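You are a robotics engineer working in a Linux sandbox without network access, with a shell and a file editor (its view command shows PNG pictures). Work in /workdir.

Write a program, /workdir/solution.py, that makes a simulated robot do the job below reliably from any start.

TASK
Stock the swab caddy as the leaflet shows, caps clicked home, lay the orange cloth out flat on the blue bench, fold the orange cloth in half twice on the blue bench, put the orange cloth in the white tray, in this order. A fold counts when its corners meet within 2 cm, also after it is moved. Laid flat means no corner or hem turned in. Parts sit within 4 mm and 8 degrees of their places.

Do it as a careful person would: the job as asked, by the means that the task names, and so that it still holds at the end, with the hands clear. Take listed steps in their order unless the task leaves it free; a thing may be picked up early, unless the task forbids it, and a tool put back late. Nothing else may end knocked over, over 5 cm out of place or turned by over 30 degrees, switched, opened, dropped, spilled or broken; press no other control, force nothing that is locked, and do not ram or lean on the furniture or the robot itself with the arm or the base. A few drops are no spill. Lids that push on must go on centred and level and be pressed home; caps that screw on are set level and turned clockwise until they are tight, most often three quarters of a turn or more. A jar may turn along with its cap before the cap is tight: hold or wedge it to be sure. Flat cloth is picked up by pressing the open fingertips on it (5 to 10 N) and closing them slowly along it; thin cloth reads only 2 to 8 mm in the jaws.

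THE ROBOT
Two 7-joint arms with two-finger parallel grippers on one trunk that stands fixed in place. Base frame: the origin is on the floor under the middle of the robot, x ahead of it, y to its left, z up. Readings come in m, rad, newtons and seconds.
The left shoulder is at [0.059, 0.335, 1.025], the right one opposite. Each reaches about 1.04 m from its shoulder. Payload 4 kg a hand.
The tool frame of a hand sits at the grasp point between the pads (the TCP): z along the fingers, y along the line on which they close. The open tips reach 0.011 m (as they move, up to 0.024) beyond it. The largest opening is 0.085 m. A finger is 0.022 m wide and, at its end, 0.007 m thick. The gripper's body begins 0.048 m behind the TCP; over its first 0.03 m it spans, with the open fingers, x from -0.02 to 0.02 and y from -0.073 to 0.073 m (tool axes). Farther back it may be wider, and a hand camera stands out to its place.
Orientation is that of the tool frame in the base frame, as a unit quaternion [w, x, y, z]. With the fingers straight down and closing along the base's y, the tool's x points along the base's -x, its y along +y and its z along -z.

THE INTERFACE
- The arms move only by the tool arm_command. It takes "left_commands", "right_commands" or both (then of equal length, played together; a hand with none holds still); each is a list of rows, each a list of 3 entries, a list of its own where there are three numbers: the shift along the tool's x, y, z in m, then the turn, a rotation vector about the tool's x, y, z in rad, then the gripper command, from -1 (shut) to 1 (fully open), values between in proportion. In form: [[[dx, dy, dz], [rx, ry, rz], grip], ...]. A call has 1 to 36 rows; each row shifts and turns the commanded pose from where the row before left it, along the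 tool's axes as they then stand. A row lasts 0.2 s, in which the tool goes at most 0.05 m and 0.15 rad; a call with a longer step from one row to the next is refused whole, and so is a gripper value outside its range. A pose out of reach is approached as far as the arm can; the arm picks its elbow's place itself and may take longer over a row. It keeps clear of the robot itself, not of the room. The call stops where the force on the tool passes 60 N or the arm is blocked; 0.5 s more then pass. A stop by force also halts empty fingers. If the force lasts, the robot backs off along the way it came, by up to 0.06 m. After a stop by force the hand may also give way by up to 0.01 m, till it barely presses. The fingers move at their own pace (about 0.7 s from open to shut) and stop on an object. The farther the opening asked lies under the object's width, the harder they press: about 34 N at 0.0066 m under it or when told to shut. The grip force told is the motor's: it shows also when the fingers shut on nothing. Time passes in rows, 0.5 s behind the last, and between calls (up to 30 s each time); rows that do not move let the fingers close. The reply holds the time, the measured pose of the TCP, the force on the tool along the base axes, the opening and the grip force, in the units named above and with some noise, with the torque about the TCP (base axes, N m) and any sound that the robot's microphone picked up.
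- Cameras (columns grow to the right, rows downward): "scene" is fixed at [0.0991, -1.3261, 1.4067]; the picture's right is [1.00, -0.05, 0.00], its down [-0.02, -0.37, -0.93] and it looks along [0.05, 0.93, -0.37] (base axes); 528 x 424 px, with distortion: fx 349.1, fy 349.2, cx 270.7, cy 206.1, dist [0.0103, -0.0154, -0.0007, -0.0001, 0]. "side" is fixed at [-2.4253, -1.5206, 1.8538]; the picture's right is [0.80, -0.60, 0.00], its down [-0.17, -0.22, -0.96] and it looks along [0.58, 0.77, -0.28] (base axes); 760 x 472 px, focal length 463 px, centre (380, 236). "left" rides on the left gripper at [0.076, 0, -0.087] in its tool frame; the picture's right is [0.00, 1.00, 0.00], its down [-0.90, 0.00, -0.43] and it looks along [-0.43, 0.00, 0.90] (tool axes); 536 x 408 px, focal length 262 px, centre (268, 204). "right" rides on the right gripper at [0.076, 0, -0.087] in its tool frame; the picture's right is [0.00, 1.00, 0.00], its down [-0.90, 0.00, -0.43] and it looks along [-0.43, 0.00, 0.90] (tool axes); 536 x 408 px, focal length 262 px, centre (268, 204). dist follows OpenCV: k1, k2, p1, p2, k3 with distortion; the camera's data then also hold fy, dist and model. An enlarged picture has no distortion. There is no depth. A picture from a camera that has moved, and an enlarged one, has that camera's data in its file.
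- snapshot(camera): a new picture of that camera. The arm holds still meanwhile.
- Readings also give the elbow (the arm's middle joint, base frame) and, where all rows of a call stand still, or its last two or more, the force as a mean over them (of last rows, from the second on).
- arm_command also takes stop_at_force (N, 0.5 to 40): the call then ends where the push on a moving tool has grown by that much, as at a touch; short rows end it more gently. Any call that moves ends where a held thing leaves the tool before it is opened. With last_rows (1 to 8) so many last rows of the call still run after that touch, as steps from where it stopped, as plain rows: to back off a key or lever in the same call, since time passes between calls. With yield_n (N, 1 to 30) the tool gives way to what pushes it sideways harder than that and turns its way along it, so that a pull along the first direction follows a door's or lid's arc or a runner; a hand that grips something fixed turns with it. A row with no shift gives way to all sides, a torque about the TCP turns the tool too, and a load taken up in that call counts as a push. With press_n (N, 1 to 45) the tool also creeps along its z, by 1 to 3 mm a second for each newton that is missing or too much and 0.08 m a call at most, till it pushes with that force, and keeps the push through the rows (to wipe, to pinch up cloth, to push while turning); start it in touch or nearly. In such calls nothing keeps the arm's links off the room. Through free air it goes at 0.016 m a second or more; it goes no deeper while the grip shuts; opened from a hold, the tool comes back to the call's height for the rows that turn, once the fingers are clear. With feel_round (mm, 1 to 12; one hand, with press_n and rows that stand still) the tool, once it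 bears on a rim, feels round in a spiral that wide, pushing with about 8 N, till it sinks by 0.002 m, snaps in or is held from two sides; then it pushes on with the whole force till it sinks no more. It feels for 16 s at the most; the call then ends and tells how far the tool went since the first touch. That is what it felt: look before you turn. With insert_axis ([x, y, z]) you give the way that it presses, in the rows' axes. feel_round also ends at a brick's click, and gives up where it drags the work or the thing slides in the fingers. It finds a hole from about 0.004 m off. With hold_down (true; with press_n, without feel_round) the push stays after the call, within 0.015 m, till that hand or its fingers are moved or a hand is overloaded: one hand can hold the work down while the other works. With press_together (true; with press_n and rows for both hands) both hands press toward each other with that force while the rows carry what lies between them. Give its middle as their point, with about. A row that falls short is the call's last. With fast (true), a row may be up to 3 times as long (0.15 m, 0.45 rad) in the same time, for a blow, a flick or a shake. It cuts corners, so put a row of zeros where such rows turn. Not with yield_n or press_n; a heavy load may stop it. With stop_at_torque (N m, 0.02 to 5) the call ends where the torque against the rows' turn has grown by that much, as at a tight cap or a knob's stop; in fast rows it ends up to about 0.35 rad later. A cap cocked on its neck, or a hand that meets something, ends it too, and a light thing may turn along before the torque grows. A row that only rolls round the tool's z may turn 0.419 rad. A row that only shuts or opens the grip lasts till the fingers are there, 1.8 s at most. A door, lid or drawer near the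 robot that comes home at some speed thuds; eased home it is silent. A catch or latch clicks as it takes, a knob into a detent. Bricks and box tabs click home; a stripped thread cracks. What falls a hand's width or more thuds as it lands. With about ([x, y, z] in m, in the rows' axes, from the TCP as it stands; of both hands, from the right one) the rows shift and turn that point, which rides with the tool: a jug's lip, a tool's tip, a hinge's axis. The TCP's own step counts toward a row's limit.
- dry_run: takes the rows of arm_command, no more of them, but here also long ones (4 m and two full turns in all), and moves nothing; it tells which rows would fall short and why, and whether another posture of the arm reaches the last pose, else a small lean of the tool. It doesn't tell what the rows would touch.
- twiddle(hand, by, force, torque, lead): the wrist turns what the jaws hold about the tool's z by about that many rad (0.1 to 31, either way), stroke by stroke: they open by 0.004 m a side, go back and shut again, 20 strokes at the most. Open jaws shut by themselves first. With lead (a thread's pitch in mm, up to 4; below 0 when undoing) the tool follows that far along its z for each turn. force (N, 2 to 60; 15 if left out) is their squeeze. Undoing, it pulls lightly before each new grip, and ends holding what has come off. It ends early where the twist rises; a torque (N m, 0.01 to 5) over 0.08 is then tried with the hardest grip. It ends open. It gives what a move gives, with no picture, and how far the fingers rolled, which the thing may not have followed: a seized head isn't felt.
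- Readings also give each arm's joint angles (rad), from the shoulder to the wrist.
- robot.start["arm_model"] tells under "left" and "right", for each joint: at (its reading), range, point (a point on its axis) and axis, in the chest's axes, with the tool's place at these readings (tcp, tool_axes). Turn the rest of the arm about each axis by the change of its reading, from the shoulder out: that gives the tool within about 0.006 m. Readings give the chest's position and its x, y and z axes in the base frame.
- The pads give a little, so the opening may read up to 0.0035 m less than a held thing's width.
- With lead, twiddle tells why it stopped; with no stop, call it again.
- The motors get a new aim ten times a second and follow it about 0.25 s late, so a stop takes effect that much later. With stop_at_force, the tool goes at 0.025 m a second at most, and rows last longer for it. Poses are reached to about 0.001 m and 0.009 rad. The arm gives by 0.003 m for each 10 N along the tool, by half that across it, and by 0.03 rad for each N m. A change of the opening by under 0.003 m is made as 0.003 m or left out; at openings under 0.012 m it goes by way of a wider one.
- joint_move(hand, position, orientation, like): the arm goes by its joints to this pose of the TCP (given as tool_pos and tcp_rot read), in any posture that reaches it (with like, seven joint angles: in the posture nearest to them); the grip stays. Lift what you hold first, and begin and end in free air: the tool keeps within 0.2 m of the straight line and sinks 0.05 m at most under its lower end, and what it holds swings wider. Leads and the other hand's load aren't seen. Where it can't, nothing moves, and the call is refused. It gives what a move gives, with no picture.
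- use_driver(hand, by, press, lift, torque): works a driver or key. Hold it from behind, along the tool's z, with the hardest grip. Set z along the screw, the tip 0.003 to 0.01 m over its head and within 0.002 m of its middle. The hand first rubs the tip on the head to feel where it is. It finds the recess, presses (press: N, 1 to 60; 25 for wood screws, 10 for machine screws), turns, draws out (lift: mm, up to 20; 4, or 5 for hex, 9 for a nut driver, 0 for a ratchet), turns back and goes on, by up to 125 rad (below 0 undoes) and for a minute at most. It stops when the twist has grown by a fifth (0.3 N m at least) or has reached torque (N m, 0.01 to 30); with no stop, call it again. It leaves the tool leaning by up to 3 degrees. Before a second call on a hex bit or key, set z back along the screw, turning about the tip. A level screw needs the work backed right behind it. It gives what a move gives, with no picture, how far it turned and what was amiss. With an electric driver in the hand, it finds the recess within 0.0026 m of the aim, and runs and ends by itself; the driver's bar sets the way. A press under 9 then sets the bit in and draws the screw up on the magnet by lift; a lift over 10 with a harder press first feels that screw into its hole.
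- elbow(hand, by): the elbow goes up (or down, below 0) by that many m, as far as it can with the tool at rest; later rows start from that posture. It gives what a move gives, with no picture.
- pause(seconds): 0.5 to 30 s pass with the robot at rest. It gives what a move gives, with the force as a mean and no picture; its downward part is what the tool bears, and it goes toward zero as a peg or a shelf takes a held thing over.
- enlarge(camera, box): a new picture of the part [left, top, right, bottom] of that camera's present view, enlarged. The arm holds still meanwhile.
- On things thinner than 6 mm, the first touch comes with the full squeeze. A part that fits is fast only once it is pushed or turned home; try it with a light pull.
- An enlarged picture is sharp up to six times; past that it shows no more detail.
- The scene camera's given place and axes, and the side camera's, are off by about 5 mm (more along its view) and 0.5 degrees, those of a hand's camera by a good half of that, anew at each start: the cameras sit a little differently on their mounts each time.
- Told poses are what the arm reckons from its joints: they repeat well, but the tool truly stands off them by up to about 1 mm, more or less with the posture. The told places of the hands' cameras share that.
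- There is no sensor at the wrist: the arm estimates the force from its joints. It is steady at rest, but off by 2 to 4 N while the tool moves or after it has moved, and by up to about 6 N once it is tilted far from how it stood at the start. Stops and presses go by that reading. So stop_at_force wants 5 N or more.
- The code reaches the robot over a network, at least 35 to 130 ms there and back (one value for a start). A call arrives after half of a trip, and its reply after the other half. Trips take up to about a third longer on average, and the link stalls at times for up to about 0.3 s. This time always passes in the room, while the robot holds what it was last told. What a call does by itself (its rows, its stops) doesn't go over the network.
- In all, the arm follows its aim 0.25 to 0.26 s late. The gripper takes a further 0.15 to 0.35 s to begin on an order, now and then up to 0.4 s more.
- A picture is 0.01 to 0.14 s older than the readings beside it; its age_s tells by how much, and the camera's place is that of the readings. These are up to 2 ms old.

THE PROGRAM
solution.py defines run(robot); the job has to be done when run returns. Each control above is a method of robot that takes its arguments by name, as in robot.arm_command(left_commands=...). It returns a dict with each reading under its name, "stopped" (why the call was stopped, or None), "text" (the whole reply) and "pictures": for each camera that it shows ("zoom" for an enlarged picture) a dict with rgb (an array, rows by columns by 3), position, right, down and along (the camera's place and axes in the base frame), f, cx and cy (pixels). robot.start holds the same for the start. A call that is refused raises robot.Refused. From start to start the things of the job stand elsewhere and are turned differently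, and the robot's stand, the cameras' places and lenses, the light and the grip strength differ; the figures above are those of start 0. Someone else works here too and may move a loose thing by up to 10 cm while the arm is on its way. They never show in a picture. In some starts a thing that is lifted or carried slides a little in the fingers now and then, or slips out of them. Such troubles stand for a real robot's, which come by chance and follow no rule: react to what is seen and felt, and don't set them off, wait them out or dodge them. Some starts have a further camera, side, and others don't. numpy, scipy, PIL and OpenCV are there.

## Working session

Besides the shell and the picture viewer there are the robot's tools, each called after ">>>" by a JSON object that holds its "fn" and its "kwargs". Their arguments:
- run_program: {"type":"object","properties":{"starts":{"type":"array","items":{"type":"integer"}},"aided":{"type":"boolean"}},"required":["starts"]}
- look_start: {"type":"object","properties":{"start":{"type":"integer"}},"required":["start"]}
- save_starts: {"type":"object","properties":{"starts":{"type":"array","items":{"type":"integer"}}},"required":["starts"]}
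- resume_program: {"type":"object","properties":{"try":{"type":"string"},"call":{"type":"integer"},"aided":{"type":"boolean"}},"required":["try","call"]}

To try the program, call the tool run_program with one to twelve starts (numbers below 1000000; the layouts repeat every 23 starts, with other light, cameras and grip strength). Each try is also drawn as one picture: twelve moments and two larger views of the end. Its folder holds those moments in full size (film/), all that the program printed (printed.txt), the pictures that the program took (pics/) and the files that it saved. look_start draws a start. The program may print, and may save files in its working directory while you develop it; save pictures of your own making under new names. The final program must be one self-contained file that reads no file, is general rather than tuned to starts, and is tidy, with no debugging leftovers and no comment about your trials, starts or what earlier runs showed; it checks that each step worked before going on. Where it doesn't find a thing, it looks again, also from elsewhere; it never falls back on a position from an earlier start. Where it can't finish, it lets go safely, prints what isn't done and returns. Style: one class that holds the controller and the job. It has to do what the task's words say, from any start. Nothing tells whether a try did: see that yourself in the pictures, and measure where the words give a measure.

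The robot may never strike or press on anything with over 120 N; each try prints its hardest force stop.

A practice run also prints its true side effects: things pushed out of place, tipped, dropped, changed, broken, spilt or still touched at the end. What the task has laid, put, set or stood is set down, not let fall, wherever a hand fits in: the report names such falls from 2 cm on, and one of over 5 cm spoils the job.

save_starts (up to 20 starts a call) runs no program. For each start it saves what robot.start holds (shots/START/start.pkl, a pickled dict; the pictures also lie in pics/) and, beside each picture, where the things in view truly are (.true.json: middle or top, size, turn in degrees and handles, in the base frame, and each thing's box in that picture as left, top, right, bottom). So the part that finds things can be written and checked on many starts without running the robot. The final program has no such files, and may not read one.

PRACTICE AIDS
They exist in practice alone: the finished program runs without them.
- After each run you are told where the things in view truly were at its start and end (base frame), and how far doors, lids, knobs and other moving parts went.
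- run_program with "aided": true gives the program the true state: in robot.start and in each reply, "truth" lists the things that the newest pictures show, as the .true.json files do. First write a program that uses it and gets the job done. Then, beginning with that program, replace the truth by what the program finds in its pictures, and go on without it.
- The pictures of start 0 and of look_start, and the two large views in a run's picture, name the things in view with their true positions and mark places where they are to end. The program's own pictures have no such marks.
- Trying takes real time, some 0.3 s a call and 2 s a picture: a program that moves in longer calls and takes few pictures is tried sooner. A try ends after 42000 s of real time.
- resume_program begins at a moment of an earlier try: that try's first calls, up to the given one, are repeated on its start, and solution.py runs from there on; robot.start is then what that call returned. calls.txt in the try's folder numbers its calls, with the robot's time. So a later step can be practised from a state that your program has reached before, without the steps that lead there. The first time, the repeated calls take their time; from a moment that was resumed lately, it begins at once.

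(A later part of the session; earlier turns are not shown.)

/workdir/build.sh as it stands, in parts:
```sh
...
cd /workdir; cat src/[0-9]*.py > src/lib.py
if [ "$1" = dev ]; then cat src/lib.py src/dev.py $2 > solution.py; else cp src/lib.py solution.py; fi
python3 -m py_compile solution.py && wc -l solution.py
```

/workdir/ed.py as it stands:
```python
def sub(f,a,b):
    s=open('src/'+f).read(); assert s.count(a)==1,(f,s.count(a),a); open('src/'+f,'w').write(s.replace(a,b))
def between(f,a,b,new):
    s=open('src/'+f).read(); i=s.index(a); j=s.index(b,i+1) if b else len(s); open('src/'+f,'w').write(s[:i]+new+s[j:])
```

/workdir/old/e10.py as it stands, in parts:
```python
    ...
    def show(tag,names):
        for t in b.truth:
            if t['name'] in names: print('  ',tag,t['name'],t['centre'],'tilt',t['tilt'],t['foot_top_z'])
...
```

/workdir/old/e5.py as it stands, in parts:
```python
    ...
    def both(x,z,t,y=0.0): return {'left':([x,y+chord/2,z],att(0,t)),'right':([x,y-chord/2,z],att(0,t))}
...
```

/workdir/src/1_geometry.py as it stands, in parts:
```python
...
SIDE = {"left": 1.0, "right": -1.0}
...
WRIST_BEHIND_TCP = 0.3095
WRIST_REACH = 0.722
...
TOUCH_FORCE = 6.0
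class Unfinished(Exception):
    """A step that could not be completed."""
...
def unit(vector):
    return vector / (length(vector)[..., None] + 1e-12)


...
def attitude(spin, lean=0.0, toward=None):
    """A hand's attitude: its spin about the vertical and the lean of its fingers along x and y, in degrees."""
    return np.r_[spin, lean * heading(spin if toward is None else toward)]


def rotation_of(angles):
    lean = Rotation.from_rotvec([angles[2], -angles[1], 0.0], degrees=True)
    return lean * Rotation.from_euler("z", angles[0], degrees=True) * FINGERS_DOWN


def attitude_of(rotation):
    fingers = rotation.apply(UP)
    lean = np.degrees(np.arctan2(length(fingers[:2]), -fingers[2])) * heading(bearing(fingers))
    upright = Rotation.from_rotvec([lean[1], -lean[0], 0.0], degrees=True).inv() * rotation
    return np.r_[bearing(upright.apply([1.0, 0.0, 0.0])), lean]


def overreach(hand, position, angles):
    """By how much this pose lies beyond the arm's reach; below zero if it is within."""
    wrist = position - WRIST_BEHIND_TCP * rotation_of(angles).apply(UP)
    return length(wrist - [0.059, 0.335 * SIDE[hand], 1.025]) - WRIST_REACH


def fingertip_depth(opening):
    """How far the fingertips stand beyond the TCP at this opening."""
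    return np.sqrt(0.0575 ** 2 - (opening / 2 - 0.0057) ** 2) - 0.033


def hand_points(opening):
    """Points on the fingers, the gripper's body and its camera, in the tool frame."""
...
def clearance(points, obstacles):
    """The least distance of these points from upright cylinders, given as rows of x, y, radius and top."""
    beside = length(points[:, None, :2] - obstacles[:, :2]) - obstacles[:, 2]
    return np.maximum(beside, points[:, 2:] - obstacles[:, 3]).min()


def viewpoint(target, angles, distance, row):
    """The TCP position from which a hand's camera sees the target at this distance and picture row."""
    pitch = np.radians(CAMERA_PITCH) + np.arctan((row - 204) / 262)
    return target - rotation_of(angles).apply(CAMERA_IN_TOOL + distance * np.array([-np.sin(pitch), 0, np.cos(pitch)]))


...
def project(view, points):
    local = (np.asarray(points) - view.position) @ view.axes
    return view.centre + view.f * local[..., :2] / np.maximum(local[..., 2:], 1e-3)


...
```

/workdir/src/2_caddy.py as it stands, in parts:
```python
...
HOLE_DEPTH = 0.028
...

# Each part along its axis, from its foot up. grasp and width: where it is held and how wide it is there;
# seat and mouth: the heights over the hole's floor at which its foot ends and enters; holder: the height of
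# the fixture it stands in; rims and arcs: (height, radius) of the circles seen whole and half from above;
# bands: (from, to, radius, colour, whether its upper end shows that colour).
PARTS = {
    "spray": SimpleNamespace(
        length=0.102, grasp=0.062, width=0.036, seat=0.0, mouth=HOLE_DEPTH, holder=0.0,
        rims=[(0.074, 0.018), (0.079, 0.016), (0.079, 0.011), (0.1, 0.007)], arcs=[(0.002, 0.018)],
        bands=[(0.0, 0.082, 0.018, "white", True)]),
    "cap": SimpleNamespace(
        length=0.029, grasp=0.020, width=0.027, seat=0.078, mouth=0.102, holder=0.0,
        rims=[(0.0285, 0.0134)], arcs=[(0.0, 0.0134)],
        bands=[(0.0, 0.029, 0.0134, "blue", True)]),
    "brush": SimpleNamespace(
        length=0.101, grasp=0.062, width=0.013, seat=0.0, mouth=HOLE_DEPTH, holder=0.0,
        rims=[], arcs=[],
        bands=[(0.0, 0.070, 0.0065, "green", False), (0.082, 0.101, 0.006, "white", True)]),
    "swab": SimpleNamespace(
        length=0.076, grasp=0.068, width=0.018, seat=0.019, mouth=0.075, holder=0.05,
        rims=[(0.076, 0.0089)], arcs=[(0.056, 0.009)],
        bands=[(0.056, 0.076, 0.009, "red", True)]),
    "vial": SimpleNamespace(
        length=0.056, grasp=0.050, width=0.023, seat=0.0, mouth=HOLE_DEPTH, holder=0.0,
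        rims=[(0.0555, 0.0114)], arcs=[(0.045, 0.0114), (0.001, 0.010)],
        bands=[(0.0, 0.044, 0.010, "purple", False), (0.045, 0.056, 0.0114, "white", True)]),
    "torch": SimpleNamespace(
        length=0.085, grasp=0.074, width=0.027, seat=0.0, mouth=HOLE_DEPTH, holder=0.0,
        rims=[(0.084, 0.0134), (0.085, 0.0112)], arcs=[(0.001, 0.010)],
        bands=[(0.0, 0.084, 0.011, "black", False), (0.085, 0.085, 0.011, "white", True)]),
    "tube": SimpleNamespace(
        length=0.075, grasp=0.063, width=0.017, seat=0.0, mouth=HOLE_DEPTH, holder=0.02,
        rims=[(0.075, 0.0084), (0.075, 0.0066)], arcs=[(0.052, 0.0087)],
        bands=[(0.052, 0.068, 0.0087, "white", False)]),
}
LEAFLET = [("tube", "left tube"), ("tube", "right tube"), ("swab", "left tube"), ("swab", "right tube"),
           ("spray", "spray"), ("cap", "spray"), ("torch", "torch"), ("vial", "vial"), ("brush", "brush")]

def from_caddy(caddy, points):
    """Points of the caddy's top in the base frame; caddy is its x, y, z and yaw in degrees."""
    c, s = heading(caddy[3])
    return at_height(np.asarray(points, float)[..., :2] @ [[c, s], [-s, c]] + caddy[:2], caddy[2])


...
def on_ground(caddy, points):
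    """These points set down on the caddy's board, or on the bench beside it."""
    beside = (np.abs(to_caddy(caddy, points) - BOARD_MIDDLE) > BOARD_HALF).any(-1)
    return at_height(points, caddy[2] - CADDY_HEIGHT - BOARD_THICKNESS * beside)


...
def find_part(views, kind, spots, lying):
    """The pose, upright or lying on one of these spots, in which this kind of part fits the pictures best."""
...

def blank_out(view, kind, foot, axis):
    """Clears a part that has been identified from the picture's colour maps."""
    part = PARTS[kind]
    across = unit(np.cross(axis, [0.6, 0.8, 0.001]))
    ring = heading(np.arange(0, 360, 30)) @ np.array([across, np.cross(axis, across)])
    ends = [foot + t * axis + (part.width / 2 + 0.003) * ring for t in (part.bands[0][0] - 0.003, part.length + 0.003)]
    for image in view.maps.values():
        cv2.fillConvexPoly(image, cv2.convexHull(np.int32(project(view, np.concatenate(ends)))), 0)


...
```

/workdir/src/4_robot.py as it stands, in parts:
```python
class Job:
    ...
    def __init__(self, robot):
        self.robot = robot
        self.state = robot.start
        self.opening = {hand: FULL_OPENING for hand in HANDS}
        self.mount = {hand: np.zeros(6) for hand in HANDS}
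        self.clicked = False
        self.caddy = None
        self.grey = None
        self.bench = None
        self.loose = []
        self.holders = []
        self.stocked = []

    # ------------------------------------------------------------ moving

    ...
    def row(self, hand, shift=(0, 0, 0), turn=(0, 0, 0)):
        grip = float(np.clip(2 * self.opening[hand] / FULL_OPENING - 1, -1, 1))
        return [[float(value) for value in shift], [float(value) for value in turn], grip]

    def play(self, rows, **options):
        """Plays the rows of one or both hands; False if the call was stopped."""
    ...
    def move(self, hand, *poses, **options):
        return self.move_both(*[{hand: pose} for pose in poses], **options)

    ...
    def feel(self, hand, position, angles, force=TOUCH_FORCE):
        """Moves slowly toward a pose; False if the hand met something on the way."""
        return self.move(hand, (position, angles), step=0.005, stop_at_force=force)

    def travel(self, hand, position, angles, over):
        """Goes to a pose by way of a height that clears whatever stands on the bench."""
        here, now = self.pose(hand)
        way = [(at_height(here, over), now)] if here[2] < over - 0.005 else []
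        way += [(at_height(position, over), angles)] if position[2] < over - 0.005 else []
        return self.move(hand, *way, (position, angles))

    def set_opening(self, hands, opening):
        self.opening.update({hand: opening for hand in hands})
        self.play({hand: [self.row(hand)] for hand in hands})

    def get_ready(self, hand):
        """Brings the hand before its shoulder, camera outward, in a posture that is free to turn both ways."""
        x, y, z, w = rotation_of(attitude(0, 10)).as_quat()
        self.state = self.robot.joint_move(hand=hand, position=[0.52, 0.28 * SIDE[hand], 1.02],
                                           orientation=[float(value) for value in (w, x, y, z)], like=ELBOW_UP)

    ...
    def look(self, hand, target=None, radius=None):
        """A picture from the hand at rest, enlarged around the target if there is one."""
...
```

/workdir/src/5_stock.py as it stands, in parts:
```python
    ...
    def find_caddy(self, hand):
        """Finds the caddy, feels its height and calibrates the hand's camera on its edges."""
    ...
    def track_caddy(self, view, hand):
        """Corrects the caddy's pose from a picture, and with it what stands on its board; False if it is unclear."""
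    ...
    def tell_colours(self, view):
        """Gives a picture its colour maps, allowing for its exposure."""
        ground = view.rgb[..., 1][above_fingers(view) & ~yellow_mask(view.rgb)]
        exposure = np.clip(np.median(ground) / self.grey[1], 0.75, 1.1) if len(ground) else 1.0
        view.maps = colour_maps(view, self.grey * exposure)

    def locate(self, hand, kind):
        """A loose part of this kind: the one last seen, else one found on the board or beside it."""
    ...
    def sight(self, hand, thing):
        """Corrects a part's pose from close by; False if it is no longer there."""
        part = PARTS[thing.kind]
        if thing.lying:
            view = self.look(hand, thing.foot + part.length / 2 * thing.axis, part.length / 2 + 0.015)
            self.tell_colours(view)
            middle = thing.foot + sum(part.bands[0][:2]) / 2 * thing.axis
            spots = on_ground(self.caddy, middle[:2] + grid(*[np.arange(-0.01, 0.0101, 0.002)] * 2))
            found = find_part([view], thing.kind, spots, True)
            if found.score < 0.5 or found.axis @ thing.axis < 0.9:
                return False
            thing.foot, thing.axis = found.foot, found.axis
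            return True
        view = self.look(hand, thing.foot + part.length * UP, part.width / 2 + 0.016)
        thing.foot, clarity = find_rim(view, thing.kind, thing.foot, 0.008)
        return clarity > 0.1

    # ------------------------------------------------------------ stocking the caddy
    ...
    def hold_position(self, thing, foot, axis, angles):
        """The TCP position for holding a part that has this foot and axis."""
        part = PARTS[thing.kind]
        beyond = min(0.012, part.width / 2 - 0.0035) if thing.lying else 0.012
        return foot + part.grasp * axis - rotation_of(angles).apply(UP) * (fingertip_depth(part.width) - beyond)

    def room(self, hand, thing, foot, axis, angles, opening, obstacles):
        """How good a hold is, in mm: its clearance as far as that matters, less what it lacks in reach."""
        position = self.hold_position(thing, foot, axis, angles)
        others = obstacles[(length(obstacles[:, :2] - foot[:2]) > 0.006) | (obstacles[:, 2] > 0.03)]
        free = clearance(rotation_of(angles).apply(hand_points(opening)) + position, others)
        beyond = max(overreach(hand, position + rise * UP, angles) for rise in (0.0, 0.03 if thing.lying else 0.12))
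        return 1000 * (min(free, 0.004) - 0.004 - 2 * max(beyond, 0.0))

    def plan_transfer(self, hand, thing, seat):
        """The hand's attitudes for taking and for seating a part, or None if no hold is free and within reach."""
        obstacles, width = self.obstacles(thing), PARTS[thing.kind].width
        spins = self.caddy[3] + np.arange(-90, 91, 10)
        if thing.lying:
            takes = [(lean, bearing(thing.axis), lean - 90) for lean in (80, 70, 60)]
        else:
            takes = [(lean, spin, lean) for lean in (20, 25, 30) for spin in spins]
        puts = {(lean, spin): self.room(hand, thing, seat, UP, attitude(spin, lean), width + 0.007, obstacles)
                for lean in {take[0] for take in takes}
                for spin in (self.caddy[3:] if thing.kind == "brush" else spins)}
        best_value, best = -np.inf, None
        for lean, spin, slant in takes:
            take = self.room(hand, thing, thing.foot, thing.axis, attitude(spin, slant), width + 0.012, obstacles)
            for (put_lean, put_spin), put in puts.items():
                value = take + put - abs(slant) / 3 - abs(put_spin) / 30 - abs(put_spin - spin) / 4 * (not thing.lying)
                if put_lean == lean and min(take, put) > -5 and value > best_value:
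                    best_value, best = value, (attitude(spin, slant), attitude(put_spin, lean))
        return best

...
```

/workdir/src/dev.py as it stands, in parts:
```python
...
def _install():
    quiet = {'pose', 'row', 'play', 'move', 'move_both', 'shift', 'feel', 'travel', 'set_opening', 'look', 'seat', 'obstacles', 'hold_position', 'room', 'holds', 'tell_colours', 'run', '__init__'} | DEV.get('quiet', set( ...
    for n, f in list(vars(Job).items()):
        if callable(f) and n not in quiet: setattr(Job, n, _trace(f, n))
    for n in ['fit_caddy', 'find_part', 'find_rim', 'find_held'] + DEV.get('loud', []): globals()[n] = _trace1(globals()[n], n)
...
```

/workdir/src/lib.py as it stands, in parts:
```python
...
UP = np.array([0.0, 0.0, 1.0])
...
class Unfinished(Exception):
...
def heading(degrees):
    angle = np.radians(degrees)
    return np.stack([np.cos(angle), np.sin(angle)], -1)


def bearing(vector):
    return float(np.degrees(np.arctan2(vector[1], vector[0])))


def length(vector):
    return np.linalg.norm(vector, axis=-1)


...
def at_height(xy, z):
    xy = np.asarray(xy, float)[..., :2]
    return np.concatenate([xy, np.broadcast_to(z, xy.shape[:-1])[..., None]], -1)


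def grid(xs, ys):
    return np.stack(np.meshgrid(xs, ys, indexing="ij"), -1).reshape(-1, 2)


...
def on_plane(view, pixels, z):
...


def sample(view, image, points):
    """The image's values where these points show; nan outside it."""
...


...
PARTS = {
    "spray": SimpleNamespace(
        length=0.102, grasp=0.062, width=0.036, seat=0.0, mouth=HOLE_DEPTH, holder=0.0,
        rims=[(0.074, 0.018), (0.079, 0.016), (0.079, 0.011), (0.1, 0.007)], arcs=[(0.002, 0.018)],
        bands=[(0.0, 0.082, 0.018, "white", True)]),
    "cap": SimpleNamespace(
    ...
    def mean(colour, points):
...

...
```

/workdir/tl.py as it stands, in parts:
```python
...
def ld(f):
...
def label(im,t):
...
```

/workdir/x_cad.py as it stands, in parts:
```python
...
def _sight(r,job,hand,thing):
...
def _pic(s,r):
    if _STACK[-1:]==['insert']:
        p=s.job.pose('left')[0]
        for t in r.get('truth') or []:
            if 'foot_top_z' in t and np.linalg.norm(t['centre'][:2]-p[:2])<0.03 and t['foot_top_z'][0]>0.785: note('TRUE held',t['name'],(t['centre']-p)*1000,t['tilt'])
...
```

View /workdir/v/m.png

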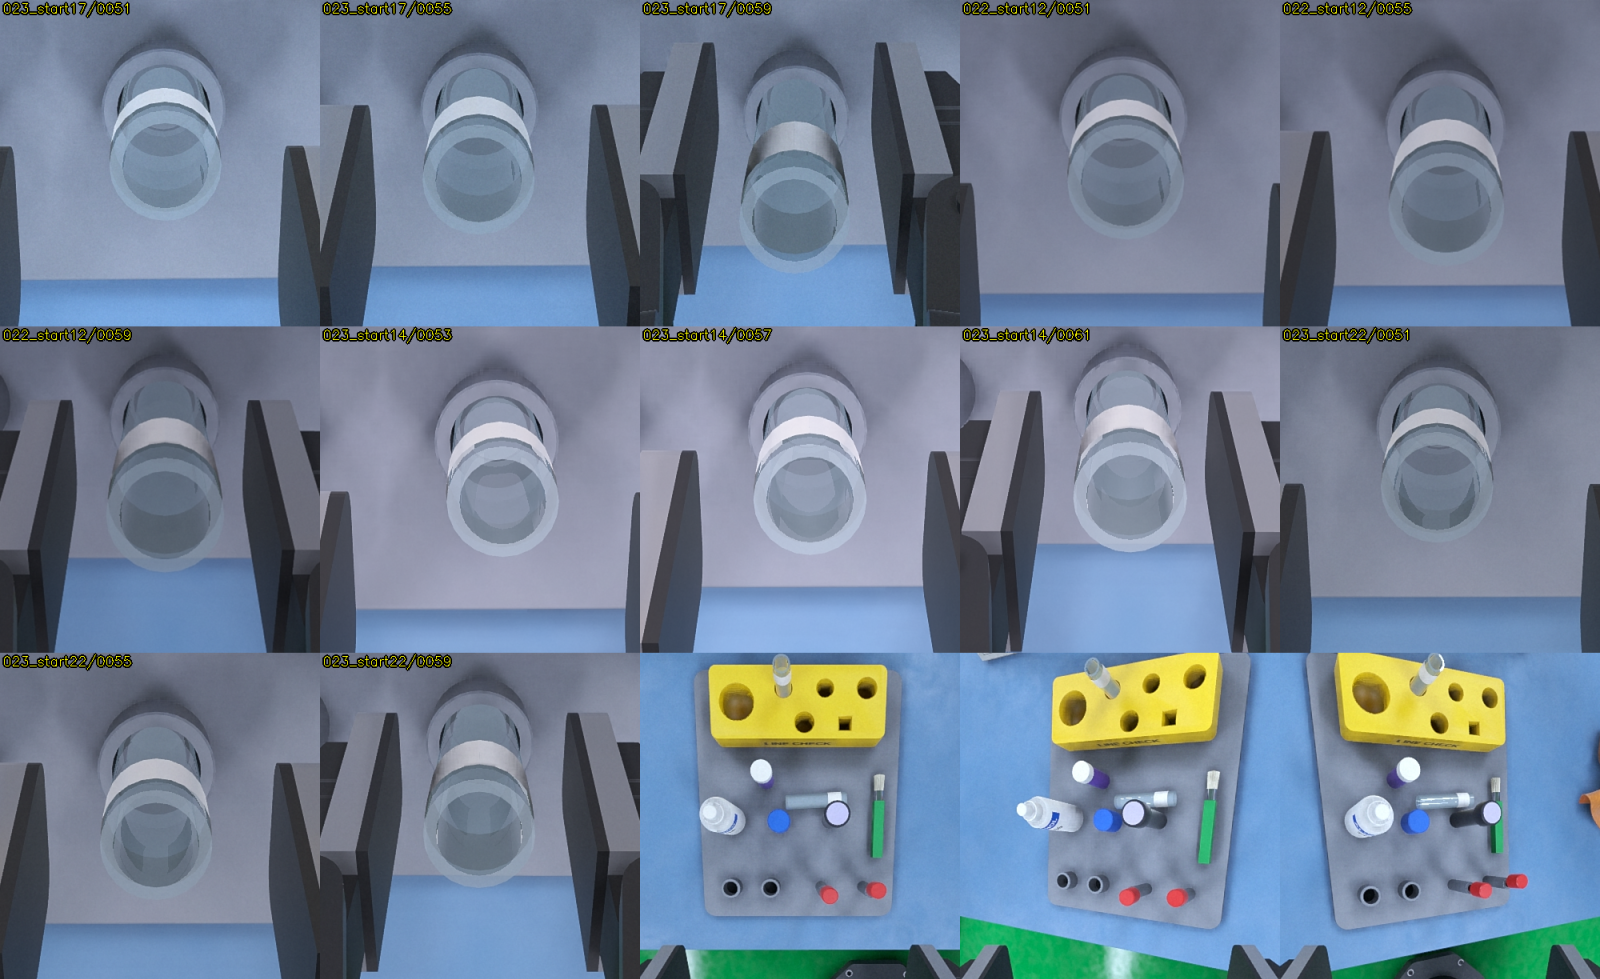

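```bash
cd /workdir && cat > t.py <<'E'
from tl import *
import lib,collections,copy
D=[]
for f in sorted(glob.glob('runs/02[23]_*/*_sight.pkl')+glob.glob('runs/02[23]_*/*_insert.pkl')):
    d=ld(f); v=d['view']
    if v.f<400: continue
    ray=on_plane(v,np.array(v.rgb.shape[1::-1])/2,0.82 if 'sight' in f else d['state']['left_tool_pos'][2])
    T=[t for t in d['truth'] if 'foot_top_z' in t and t['size'][0]<0.05 and t['tilt']<10 and ('sight' in f or t['foot_top_z'][0]>0.785)]
    if not T: continue
    t=min(T,key=lambda t:np.linalg.norm(t['centre'][:2]-ray[:2]))
    if np.linalg.norm(t['centre'][:2]-ray[:2])>0.02: continue
    k=[k for k in ['cap','tube','swab','spray','torch','vial','brush'] if k in t['name']][0]
    if k=='brush': continue
    v.log=np.log(cv2.GaussianBlur(np.float32(v.rgb),(0,0),0.8)+20)
    D.append((k,f,v,np.r_[t['centre'][:2],t['foot_top_z'][0]]))
def cc(view,circles,feet,angles,e,c0):
    ring=at_height(heading(angles),0.); sc=0
    for h,r in circles:
        a,b=(sample(view,view.log,feet[:,None]+h*UP+(r+k)*ring) for k in(-e,e)); c=length(np.nan_to_num(a-b)); sc=sc+(c/(c+c0)).mean(1)/len(circles)
    return sc
def fr(v,k,foot,e,c0,wa,rims,arcs):
    usual=None; b=bearing(v.position-foot)
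    for reach,step in((0.008,0.0007),(0.0007,0.00015)):
        feet=foot+at_height(grid(*[np.arange(-reach,reach+1e-6,step)]*2),0.)
        s=cc(v,rims,feet,np.arange(0,360,10),e,c0)+wa*cc(v,arcs,feet,b+np.arange(-60,61,10),e,c0)
        foot,usual=feet[s.argmax()],usual or np.median(s)
    return foot,s.max()-usual
rng=np.random.default_rng(0)
for k,rims,arcs,cfgs in [('tube',[(0.075,0.0085),(0.075,0.0066)],[(0.068,0.0087),(0.052,0.0087)],[(4e-4,.05,0),(4e-4,.05,.5),(3e-4,.03,.3),(4e-4,.1,.5)])]+[(k,PARTS[k].rims,PARTS[k].arcs,[(4e-4,.05,0),(4e-4,.1,0.0)]) for k in ['spray','vial','cap']]:
  for e,c0,wa in cfgs:
    R=collections.defaultdict(list)
    for kk,f,v,t in D:
        if kk!=k: continue
        foot,q=fr(v,k,t+np.r_[rng.uniform(-.004,.004,2),0],e,c0,wa,rims,arcs); _,q0=fr(v,k,t+[0.0,0.022,0],e,c0,wa,rims,arcs)
        R[f[-10:-4]].append(np.r_[(foot-t)[:2]*1000,q,q0])
    for n,E in R.items():
        E=np.array(E); print(k,e,c0,wa,n,len(E),'med',np.median(E[:,:2],0),'max',abs(E[:,:2]).max(0),'bad',(length(E[:,:2])>2.2).sum(),'q min %.2f med %.2f | off max %.2f'%(E[:,2].min(),np.median(E[:,2]),E[:,3].max()))
E
python3 t.py
```

```text
tube 0.0004 0.05 0 _sight 72 med [ 0.3 -0. ] max [1.8 1. ] bad 0 q min 0.35 med 0.44 | off max 0.22
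tube 0.0004 0.05 0 insert 23 med [-0. -0.] max [2.  1.2] bad 0 q min 0.31 med 0.36 | off max 0.26
tube 0.0004 0.05 0.5 _sight 72 med [ 0.4 -0.1] max [1.9 1. ] bad 0 q min 0.53 med 0.67 | off max 0.27
tube 0.0004 0.05 0.5 insert 23 med [ 0.  -0.1] max [1.9 1.1] bad 0 q min 0.43 med 0.55 | off max 0.33
tube 0.0003 0.03 0.3 _sight 72 med [ 0.4 -0.1] max [2.  0.9] bad 0 q min 0.46 med 0.58 | off max 0.26
tube 0.0003 0.03 0.3 insert 23 med [ 0.1 -0. ] max [1.9 1.2] bad 0 q min 0.35 med 0.45 | off max 0.27
tube 0.0004 0.1 0.5 _sight 72 med [ 0.4 -0.1] max [1.9 0.9] bad 0 q min 0.54 med 0.68 | off max 0.25
tube 0.0004 0.1 0.5 insert 23 med [0.1 0. ] max [1.9 1.1] bad 0 q min 0.48 med 0.60 | off max 0.33
spray 0.0004 0.05 0 _sight 22 med [0. 0.] max [1.5 1. ] bad 0 q min 0.18 med 0.23 | off max 0.10
spray 0.0004 0.05 0 insert 10 med [0.2 0.2] max [1.3 1. ] bad 0 q min 0.23 med 0.24 | off max 0.12
spray 0.0004 0.1 0.0 _sight 22 med [0.1 0. ] max [1.4 1.1] bad 0 q min 0.17 med 0.23 | off max 0.10
spray 0.0004 0.1 0.0 insert 10 med [0.1 0.2] max [1.4 1. ] bad 0 q min 0.24 med 0.25 | off max 0.11
vial 0.0004 0.05 0 _sight 27 med [0.1 0. ] max [1.7 1.3] bad 0 q min 0.48 med 0.63 | off max 0.28
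vial 0.0004 0.05 0 insert 9 med [0.3 0. ] max [2.  2.5] bad 1 q min 0.30 med 0.35 | off max 0.19
vial 0.0004 0.1 0.0 _sight 27 med [0.2 0.1] max [1.7 1.4] bad 0 q min 0.46 med 0.64 | off max 0.27
vial 0.0004 0.1 0.0 insert 9 med [0.4 0.1] max [1.9 1.5] bad 0 q min 0.34 med 0.36 | off max 0.18
cap 0.0004 0.05 0 _sight 30 med [0.4 0.2] max [2.1 1.3] bad 0 q min 0.44 med 0.58 | off max 0.20
cap 0.0004 0.05 0 insert 10 med [0.2 0. ] max [1.4 1. ] bad 0 q min 0.47 med 0.48 | off max 0.18
cap 0.0004 0.1 0.0 _sight 30 med [0.5 0.2] max [2.  1.3] bad 0 q min 0.51 med 0.61 | off max 0.20
cap 0.0004 0.1 0.0 insert 10 med [ 0.4 -0. ] max [1.3 1. ] bad 0 q min 0.51 med 0.54 | off max 0.17
```

```bash
cd /workdir && python3 - <<'E'
from ed import *
between('1_geometry.py','def overreach','def fingertip_depth','''def shoulder(hand):
    return np.array([0.059, 0.335 * SIDE[hand], 1.025])


def overreach(hand, position, angles):
    """By how much this pose lies beyond the arm's reach; below zero if it is within."""
    return length(position - WRIST_BEHIND_TCP * rotation_of(angles).apply(UP) - shoulder(hand)) - WRIST_REACH


def within_reach(hand, position, angles):
    """This pose, with the fingers leaned outward as far as the arm needs to reach it."""
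    outward = np.r_[0.0, unit((position - shoulder(hand))[:2])]
    trials = [angles + extra * outward for extra in range(0, 60, 2)]
    return position, next((trial for trial in trials if overreach(hand, position, trial) < -0.005), trials[-1])


''')
f='2_caddy.py'
between(f,'# Each part along','LEAFLET =','''# Each part along its axis, from its foot up. grasp and width: where it is held and how wide it is there;
# seat and mouth: the heights over the hole's floor at which its foot ends and enters; host: the part it caps;
# holder: the height of the fixture it stands in; rims and arcs: (height, radius) of the circles that show
# whole and half from above; clarity: the least that its rims stand out;
# bands: (from, to, radius, colour, whether its upper end shows that colour).
PARTS = {
    "spray": SimpleNamespace(
        length=0.102, grasp=0.062, width=0.036, seat=0.0, mouth=HOLE_DEPTH, host=None, holder=0.0,
        rims=[(0.074, 0.018), (0.079, 0.016), (0.079, 0.011), (0.1, 0.007)], arcs=[(0.002, 0.018)], clarity=0.13,
        bands=[(0.0, 0.082, 0.018, "white", True)]),
    "cap": SimpleNamespace(
        length=0.029, grasp=0.020, width=0.027, seat=0.078, mouth=0.102, host="spray", holder=0.0,
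        rims=[(0.0285, 0.0134)], arcs=[(0.0, 0.0134)], clarity=0.3,
        bands=[(0.0, 0.029, 0.0134, "blue", True)]),
    "brush": SimpleNamespace(
        length=0.101, grasp=0.062, width=0.013, seat=0.0, mouth=HOLE_DEPTH, host=None, holder=0.0,
        rims=[], arcs=[], clarity=0.0,
        bands=[(0.0, 0.070, 0.0065, "green", False), (0.082, 0.101, 0.006, "white", True)]),
    "swab": SimpleNamespace(
        length=0.076, grasp=0.068, width=0.018, seat=0.019, mouth=0.075, host="tube", holder=0.05,
        rims=[(0.076, 0.0089)], arcs=[(0.056, 0.009)], clarity=0.3,
        bands=[(0.056, 0.076, 0.009, "red", True)]),
    "vial": SimpleNamespace(
        length=0.056, grasp=0.050, width=0.023, seat=0.0, mouth=HOLE_DEPTH, host=None, holder=0.0,
        rims=[(0.0555, 0.0114)], arcs=[(0.045, 0.0114), (0.001, 0.010)], clarity=0.27,
        bands=[(0.0, 0.044, 0.010, "purple", False), (0.045, 0.056, 0.0114, "white", True)]),
    "torch": SimpleNamespace(
        length=0.085, grasp=0.074, width=0.027, seat=0.0, mouth=HOLE_DEPTH, host=None, holder=0.0,
        rims=[(0.084, 0.0134), (0.085, 0.0112)], arcs=[(0.001, 0.010)], clarity=0.3,
        bands=[(0.0, 0.084, 0.011, "black", False), (0.085, 0.085, 0.011, "white", True)]),
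    "tube": SimpleNamespace(
        length=0.075, grasp=0.063, width=0.017, seat=0.0, mouth=HOLE_DEPTH, host=None, holder=0.02,
        rims=[(0.075, 0.0085), (0.075, 0.0066)], arcs=[(0.068, 0.0087), (0.052, 0.0087)], clarity=0.26,
        bands=[(0.052, 0.068, 0.0087, "white", False)]),
}
''')
between(f,'def blank_out',None,'''def body_points(kind, foot, axis, start=0.0, margin=0.0):
    """Points on the cylinder that encloses a part, from a height on its axis to its top."""
    across = unit(np.cross(axis, [0.6, 0.8, 0.001]))
    ring = (PARTS[kind].width / 2 + margin) * heading(np.arange(0, 360, 30)) @ [across, np.cross(axis, across)]
    return np.concatenate([foot + t * axis + ring for t in np.linspace(start - margin, PARTS[kind].length + margin, 6)])


def blank_out(view, kind, foot, axis):
    """Clears a part that has been identified from the picture's colour maps."""
    outline = cv2.convexHull(np.int32(project(view, body_points(kind, foot, axis, PARTS[kind].bands[0][0], 0.003))))
    for image in view.maps.values():
        cv2.fillConvexPoly(image, outline, 0)


def circle_contrast(view, circles, feet, axes, angles):
    """How clearly these circles of a nearly upright part stand out in the picture, for each trial pose."""
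    image = np.log(cv2.GaussianBlur(np.float32(view.rgb), (0, 0), 0.8) + 20)
    ring = at_height(heading(angles), 0.0)
    ring = ring - (axes @ ring.T)[..., None] * UP
    score = 0.0
    for height, radius in circles:
        centres = (feet + height * axes)[:, None]
        inner, outer = (sample(view, image, centres + (radius + k) * ring) for k in (-0.0004, 0.0004))
        contrast = length(np.nan_to_num(inner - outer))
        score = score + (contrast / (contrast + 0.06)).mean(1) / len(circles)
    return score


def find_rim(view, kind, foot, span):
    """An upright part's foot near this one, from the circles at its top; None if they do not show."""
    usual = None
    for reach, step in ((span, 0.0007), (0.0007, 0.00015)):
        feet = foot + at_height(grid(*[np.arange(-reach, reach + 1e-6, step)] * 2), 0.0)
        scores = circle_contrast(view, PARTS[kind].rims, feet, UP[None], np.arange(0, 360, 10))
        foot, usual = feet[scores.argmax()], usual or np.median(scores)
    return foot if scores.max() - usual > PARTS[kind].clarity else None


def find_held(view, kind, foot, forward):
    """The foot and axis of a part that hangs in the fingers, which let it shift and tip along forward."""
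    part = PARTS[kind]
    seen = find_rim(view, kind, foot, 0.008)
    if seen is None:
        return foot, UP
    top = seen + part.length * UP
    tips = np.radians(np.arange(-15, 15.1, 0.25))
    axes = np.outer(np.sin(tips), forward) + np.outer(np.cos(tips), UP)
    scores = circle_contrast(view, part.arcs, top - part.length * axes, axes, bearing(forward) + np.arange(-50, 51, 5))
    axis = axes[np.argmax(scores - 0.7 * np.abs(tips))]
    return top - part.length * axis, axis

''')
between('4_robot.py','    def travel','    def set_opening','''    def travel(self, hand, position, angles, over):
        """Goes to a pose by way of a height that clears whatever stands on the bench."""
        here, now = self.pose(hand)
        way = [within_reach(hand, at_height(point, over), turn)
               for point, turn in ((here, now), (position, angles)) if point[2] < over - 0.005]
        return self.move(hand, *way, (position, angles))

''')
f='5_stock.py'
sub(f,'''        thing.foot, clarity = find_rim(view, thing.kind, thing.foot, 0.008)
        return clarity > 0.1
''','''        foot = find_rim(view, thing.kind, thing.foot, 0.008)
        thing.foot = thing.foot if foot is None else foot
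        return foot is not None

    def is_home(self, hand, kind, hole):
        """Whether the part is seen in its place in the caddy."""
        seat, angles = self.seat(kind, hole), attitude(0, 20)
        top = seat + PARTS[kind].length * UP
        self.travel(hand, viewpoint(top, angles, 0.19, 120), angles, self.bench + 0.18)
        view = self.look(hand, top - 0.015 * UP, 0.04)
        if PARTS[kind].rims:
            return find_rim(view, kind, seat, 0.005) is not None
        self.tell_colours(view)
        return find_part([view], kind, seat + at_height(grid([-0.002, 0.002], [-0.002, 0.002]), 0.0), False).score > 0.3
''')
between(f,'    def plan_transfer',None,'''    def plan_transfer(self, hand, thing, seat, obstacles):
        """The hand's attitudes for taking and for seating a part, or None if no hold is free and within reach."""
        width = PARTS[thing.kind].width
        spins = self.caddy[3] + np.arange(-90, 91, 10)
        if thing.lying:
            takes = [(lean, spin_along(thing.axis), lean - 90) for lean in (80, 70, 60)]
        else:
            takes = [(lean, spin, lean) for lean in (20, 25, 30) for spin in spins]
        puts = {(lean, spin): self.room(hand, thing, seat, UP, attitude(spin, lean), width + 0.007, obstacles)
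                for lean in {take[0] for take in takes}
                for spin in (self.caddy[3:] if thing.kind == "brush" else spins)}
        best_value, best = -np.inf, None
        for lean, spin, slant in takes:
            take = self.room(hand, thing, thing.foot, thing.axis, attitude(spin, slant), width + 0.012, obstacles)
            for (put_lean, put_spin), put in puts.items():
                value = take + put - abs(slant) / 3 - abs(put_spin) / 30 - abs(put_spin - spin) / 4 * (not thing.lying)
                if put_lean == lean and min(take, put) > -5 and value > best_value:
                    best_value, best = value, (attitude(spin, slant), attitude(put_spin, lean))
        return best

    def take(self, hand, thing, angles):
        """Comes down on a part in stages, looking again at each, and grips it; False if that failed."""
        part = PARTS[thing.kind]

        def hold(rise=0.0):
            turn = (bearing(thing.axis) - angles[0] + 180) % 360 - 180 if thing.lying else 0.0
            aligned = attitude(angles[0] + turn, angles[1:] @ heading(angles[0]))
            return self.hold_position(thing, thing.foot, thing.axis, aligned) + rise * UP, aligned

        self.opening[hand] = part.width + 0.012
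        over = self.bench + 0.16
        if thing.lying:
            lookout = attitude(angles[0], 15, 0)
            self.travel(hand, viewpoint(thing.foot + part.length / 2 * thing.axis, lookout, 0.24, 150), lookout, over)
            if not self.sight(hand, thing):
                return False
            self.move(hand, within_reach(hand, *hold(over - hold()[0][2])))
            rises = [0.03, 0.0]
        else:
            self.travel(hand, *hold(over - hold()[0][2]), over)
            if not self.sight(hand, thing):
                return False
            rises = [rise for rise in (part.length - part.grasp + 0.03, 0.0) if hold(rise)[0][2] < over - 0.02]
        for rise in rises:
            self.move(hand, (at_height(hold()[0], self.pose(hand)[0][2]), self.pose(hand)[1]))
            self.feel(hand, *hold(rise))
            if self.pose(hand)[0][2] > hold(rise + 0.006)[0][2]:
                return False
            if (rise or not thing.lying) and not self.sight(hand, thing):
                return False
        if not thing.lying:
            self.move(hand, hold())
        self.set_opening([hand], 0.0)
        self.note_grip(hand, thing.foot, thing.axis)
        return self.holds(hand, thing.kind)

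    def holds(self, hand, kind):
        return -0.005 < self.state[hand + "_opening"] - PARTS[kind].width < 0.003

    def note_grip(self, hand, foot, axis):
        """Remembers how the held part sits in the tool frame."""
        position, angles = self.pose(hand)
        self.held = rotation_of(angles).inv().apply([foot - position, axis])

    def carry(self, hand, thing, foot, angles):
        """Carries the held part's foot to a place, no higher than its way needs; False if it was lost."""
        here, now = self.pose(hand)
        position = foot - rotation_of(angles).apply(self.held[0])
        obstacles = self.obstacles(thing)
        points = np.r_[hand_points(PARTS[thing.kind].width), body_points(thing.kind, *self.held)]
        for over in np.arange(max(here[2] + 0.02, position[2]), here[2] + 0.3, 0.005):
            way = [within_reach(hand, at_height(here, over), now), within_reach(hand, at_height(position, over), angles)]
            if all(clearance(rotation_of(pose[3:]).apply(points) + pose[:3], obstacles) > 0.008
                   for pose in np.linspace(np.concatenate(way[0]), np.concatenate(way[1]), 16)):
                break
        self.move(hand, (here + 0.012 * UP, now), *way, (position, angles), step=0.025)
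        return self.holds(hand, thing.kind)

    def set_down(self, hand, thing, foot, angles):
        """Sets the held part down with its foot here and lets go."""
        if self.carry(hand, thing, foot + (PARTS[thing.kind].holder * (not thing.lying) + 0.01) * UP, angles):
            self.feel(hand, foot - rotation_of(angles).apply(self.held[0]) - 0.015 * UP, angles)
        self.let_go(hand, thing.kind)

    def let_go(self, hand, kind):
        """Opens just enough to free the part and withdraws."""
        self.set_opening([hand], max(PARTS[kind].width + 0.007, self.opening[hand]))
        position, angles = self.pose(hand)
        position = position + 0.02 * UP - 0.03 * rotation_of(angles).apply(UP) * (length(angles[1:]) > 45)
        self.move(hand, (position, angles), within_reach(hand, at_height(position, self.bench + 0.18), angles))

    def bring_nearer(self, hand, thing, seat):
        """Lays a lying part at a free spot from which it can be stood up in the caddy."""
        part, obstacles = PARTS[thing.kind], self.obstacles(thing)
        slant = max((0, 10, -10, 20, -20, 30, -30, 40, -40), key=lambda lean: self.room(
            hand, thing, thing.foot, thing.axis, attitude(spin_along(thing.axis), lean), part.width + 0.012, obstacles))
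        axis, angles = at_height(heading(self.caddy[3]), 0.0), attitude(self.caddy[3], slant)
        spots = from_caddy(self.caddy, grid([-0.16, -0.13], np.arange(-0.2, 0.21, 0.01)))
        for spot in spots[np.argsort(length(spots - thing.foot))]:
            ends = on_ground(self.caddy, body_points(thing.kind, spot - part.grasp * axis, axis, margin=0.003))
            laid = SimpleNamespace(kind=thing.kind, axis=axis, lying=True,
                                   foot=at_height(spot - part.grasp * axis, ends[0, 2] + part.width / 2))
            if (np.ptp(ends[:, 2]) == 0 and clearance(ends, obstacles[1:]) > 0.005
                    and self.room(hand, laid, laid.foot, axis, angles, part.width + 0.007, obstacles) > -3
                    and self.plan_transfer(hand, laid, seat, obstacles)):
                if self.take(hand, thing, attitude(spin_along(thing.axis), slant)):
                    self.set_down(hand, thing, laid.foot, angles)
                return
        raise Unfinished(f"there is no room to take the {thing.kind}")

    def aim(self, hand, thing, hole, angles):
        """From beside its hole, the pose that seats the held part, by what the camera shows of both."""
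        part, seat = PARTS[thing.kind], self.seat(thing.kind, hole)
        if not thing.lying:
            self.track_caddy(self.look(hand), hand)
            seat = self.seat(thing.kind, hole)
            position, now = self.pose(hand)
            top = position + rotation_of(now).apply(self.held[0] + part.length * self.held[1])
            view = self.look(hand, (top + seat + (part.mouth - part.seat) * UP) / 2, 0.04)
            self.note_grip(hand, *find_held(view, thing.kind, top - part.length * UP, at_height(heading(now[0]), 0.0)))
            host = find_rim(view, part.host, self.seat(part.host, hole), 0.004) if part.host else None
            seat = seat if host is None else at_height(host, seat[2])
        upright = Rotation.from_rotvec(np.cross(rotation_of(angles).apply(self.held[1]), UP)) * rotation_of(angles)
        return seat - upright.apply(self.held[0]), attitude_of(upright)

    def insert(self, hand, thing, hole, angles):
        """Lowers the held part into its place, trying beside it where it catches; False if it did not get home."""
        part = PARTS[thing.kind]
        depth = part.mouth - part.seat
        beside = (depth + 0.012) * UP - at_height(0.018 * heading(angles[0]), 0.0)
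        self.clicked = False
        for nudge in 0.001 * np.array([(0, 0), (0, 0), (1.5, 0), (-1.5, 0), (0, 1.5), (0, -1.5), (3, 0), (-3, 0)]):
            if not self.carry(hand, thing, self.seat(thing.kind, hole) + beside, angles):
                return False
            home, upright = self.aim(hand, thing, hole, angles)
            home[:2] += nudge
            for _ in range(2):
                self.move(hand, (home + (depth + 0.012) * UP, upright))
            for force in (TOUCH_FORCE, 11):
                if self.pose(hand)[0][2] > home[2] + 0.003:
                    self.feel(hand, home - 0.025 * UP, upright, force)
            if thing.lying and self.pose(hand)[0][2] > home[2] + depth / 2:
                self.play({hand: [self.row(hand)] * 3}, press_n=8, feel_round=5,
                          insert_axis=rotation_of(upright).inv().apply(-UP).tolist())
            if self.pose(hand)[0][2] < home[2] + depth / 2:
                if not part.host or self.press_home(hand) or self.pose(hand)[0][2] < home[2] + 0.001:
                    return True
            self.move(hand, (at_height(self.pose(hand)[0], home[2] + depth + 0.012), upright), step=0.015)
        return False

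    def press_home(self, hand):
        """Pushes the held cap straight down, giving way sideways, till it clicks; False if it did not."""
        to_tool = rotation_of(self.pose(hand)[1]).inv()
        pushed = np.zeros(3)
        while not self.clicked and pushed[2] > -0.05 and self.state[hand + "_force"][2] < 48:
            push = at_height(np.clip(0.0005 * np.array(self.state[hand + "_force"][:2]), -0.003, 0.003), -0.007)
            if not self.play({hand: [self.row(hand, to_tool.apply(push)), self.row(hand), self.row(hand)]}):
                return self.clicked
            pushed += push
        self.play({hand: [self.row(hand, to_tool.apply(-pushed / 4))] * 4})
        return self.clicked

    def stock_part(self, hand, kind, hole):
        """One attempt at one step of the leaflet; True if the part is then seen in its place."""
        thing = self.locate(hand, kind)
        plan = self.plan_transfer(hand, thing, self.seat(kind, hole), self.obstacles(thing))
        done = False
        if plan is not None:
            taken = self.take(hand, thing, plan[0])
            if taken and not self.insert(hand, thing, hole, plan[1]) and self.holds(hand, kind):
                self.set_down(hand, thing, thing.foot, plan[0])
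            else:
                self.let_go(hand, kind)
                done = taken and self.is_home(hand, kind, hole)
        elif thing.lying:
            self.bring_nearer(hand, thing, self.seat(kind, hole))
        self.loose = [other for other in self.loose if done and other is not thing]
        return done

    def stock_caddy(self):
        hand = "left"
        self.get_ready(hand)
        self.find_caddy(hand)
        for kind, hole in LEAFLET:
            if not any(self.stock_part(hand, kind, hole) for _ in range(6)):
                raise Unfinished(f"the {kind} is not home in the caddy")
            self.stocked.append((kind, hole))

''')
sub('1_geometry.py','def rotation_of','''def spin_along(direction):
    """The spin that turns the camera's side of the hand this way, within what the wrist can turn."""
    return (bearing(direction) + 205) % 360 - 205


def rotation_of''')
sub('4_robot.py','''        self.stocked = []
''','''        self.stocked = []
        self.held = None
''')
s=open('src/dev.py').read().replace("'holds', ","'holds', 'note_grip', "); open('src/dev.py','w').write(s)
s=open('x_cad.py').read().replace("['insert']","['aim']"); open('x_cad.py','w').write(s)
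E
./build.sh dev x_cad.py
```

```text
988 solution.py
```

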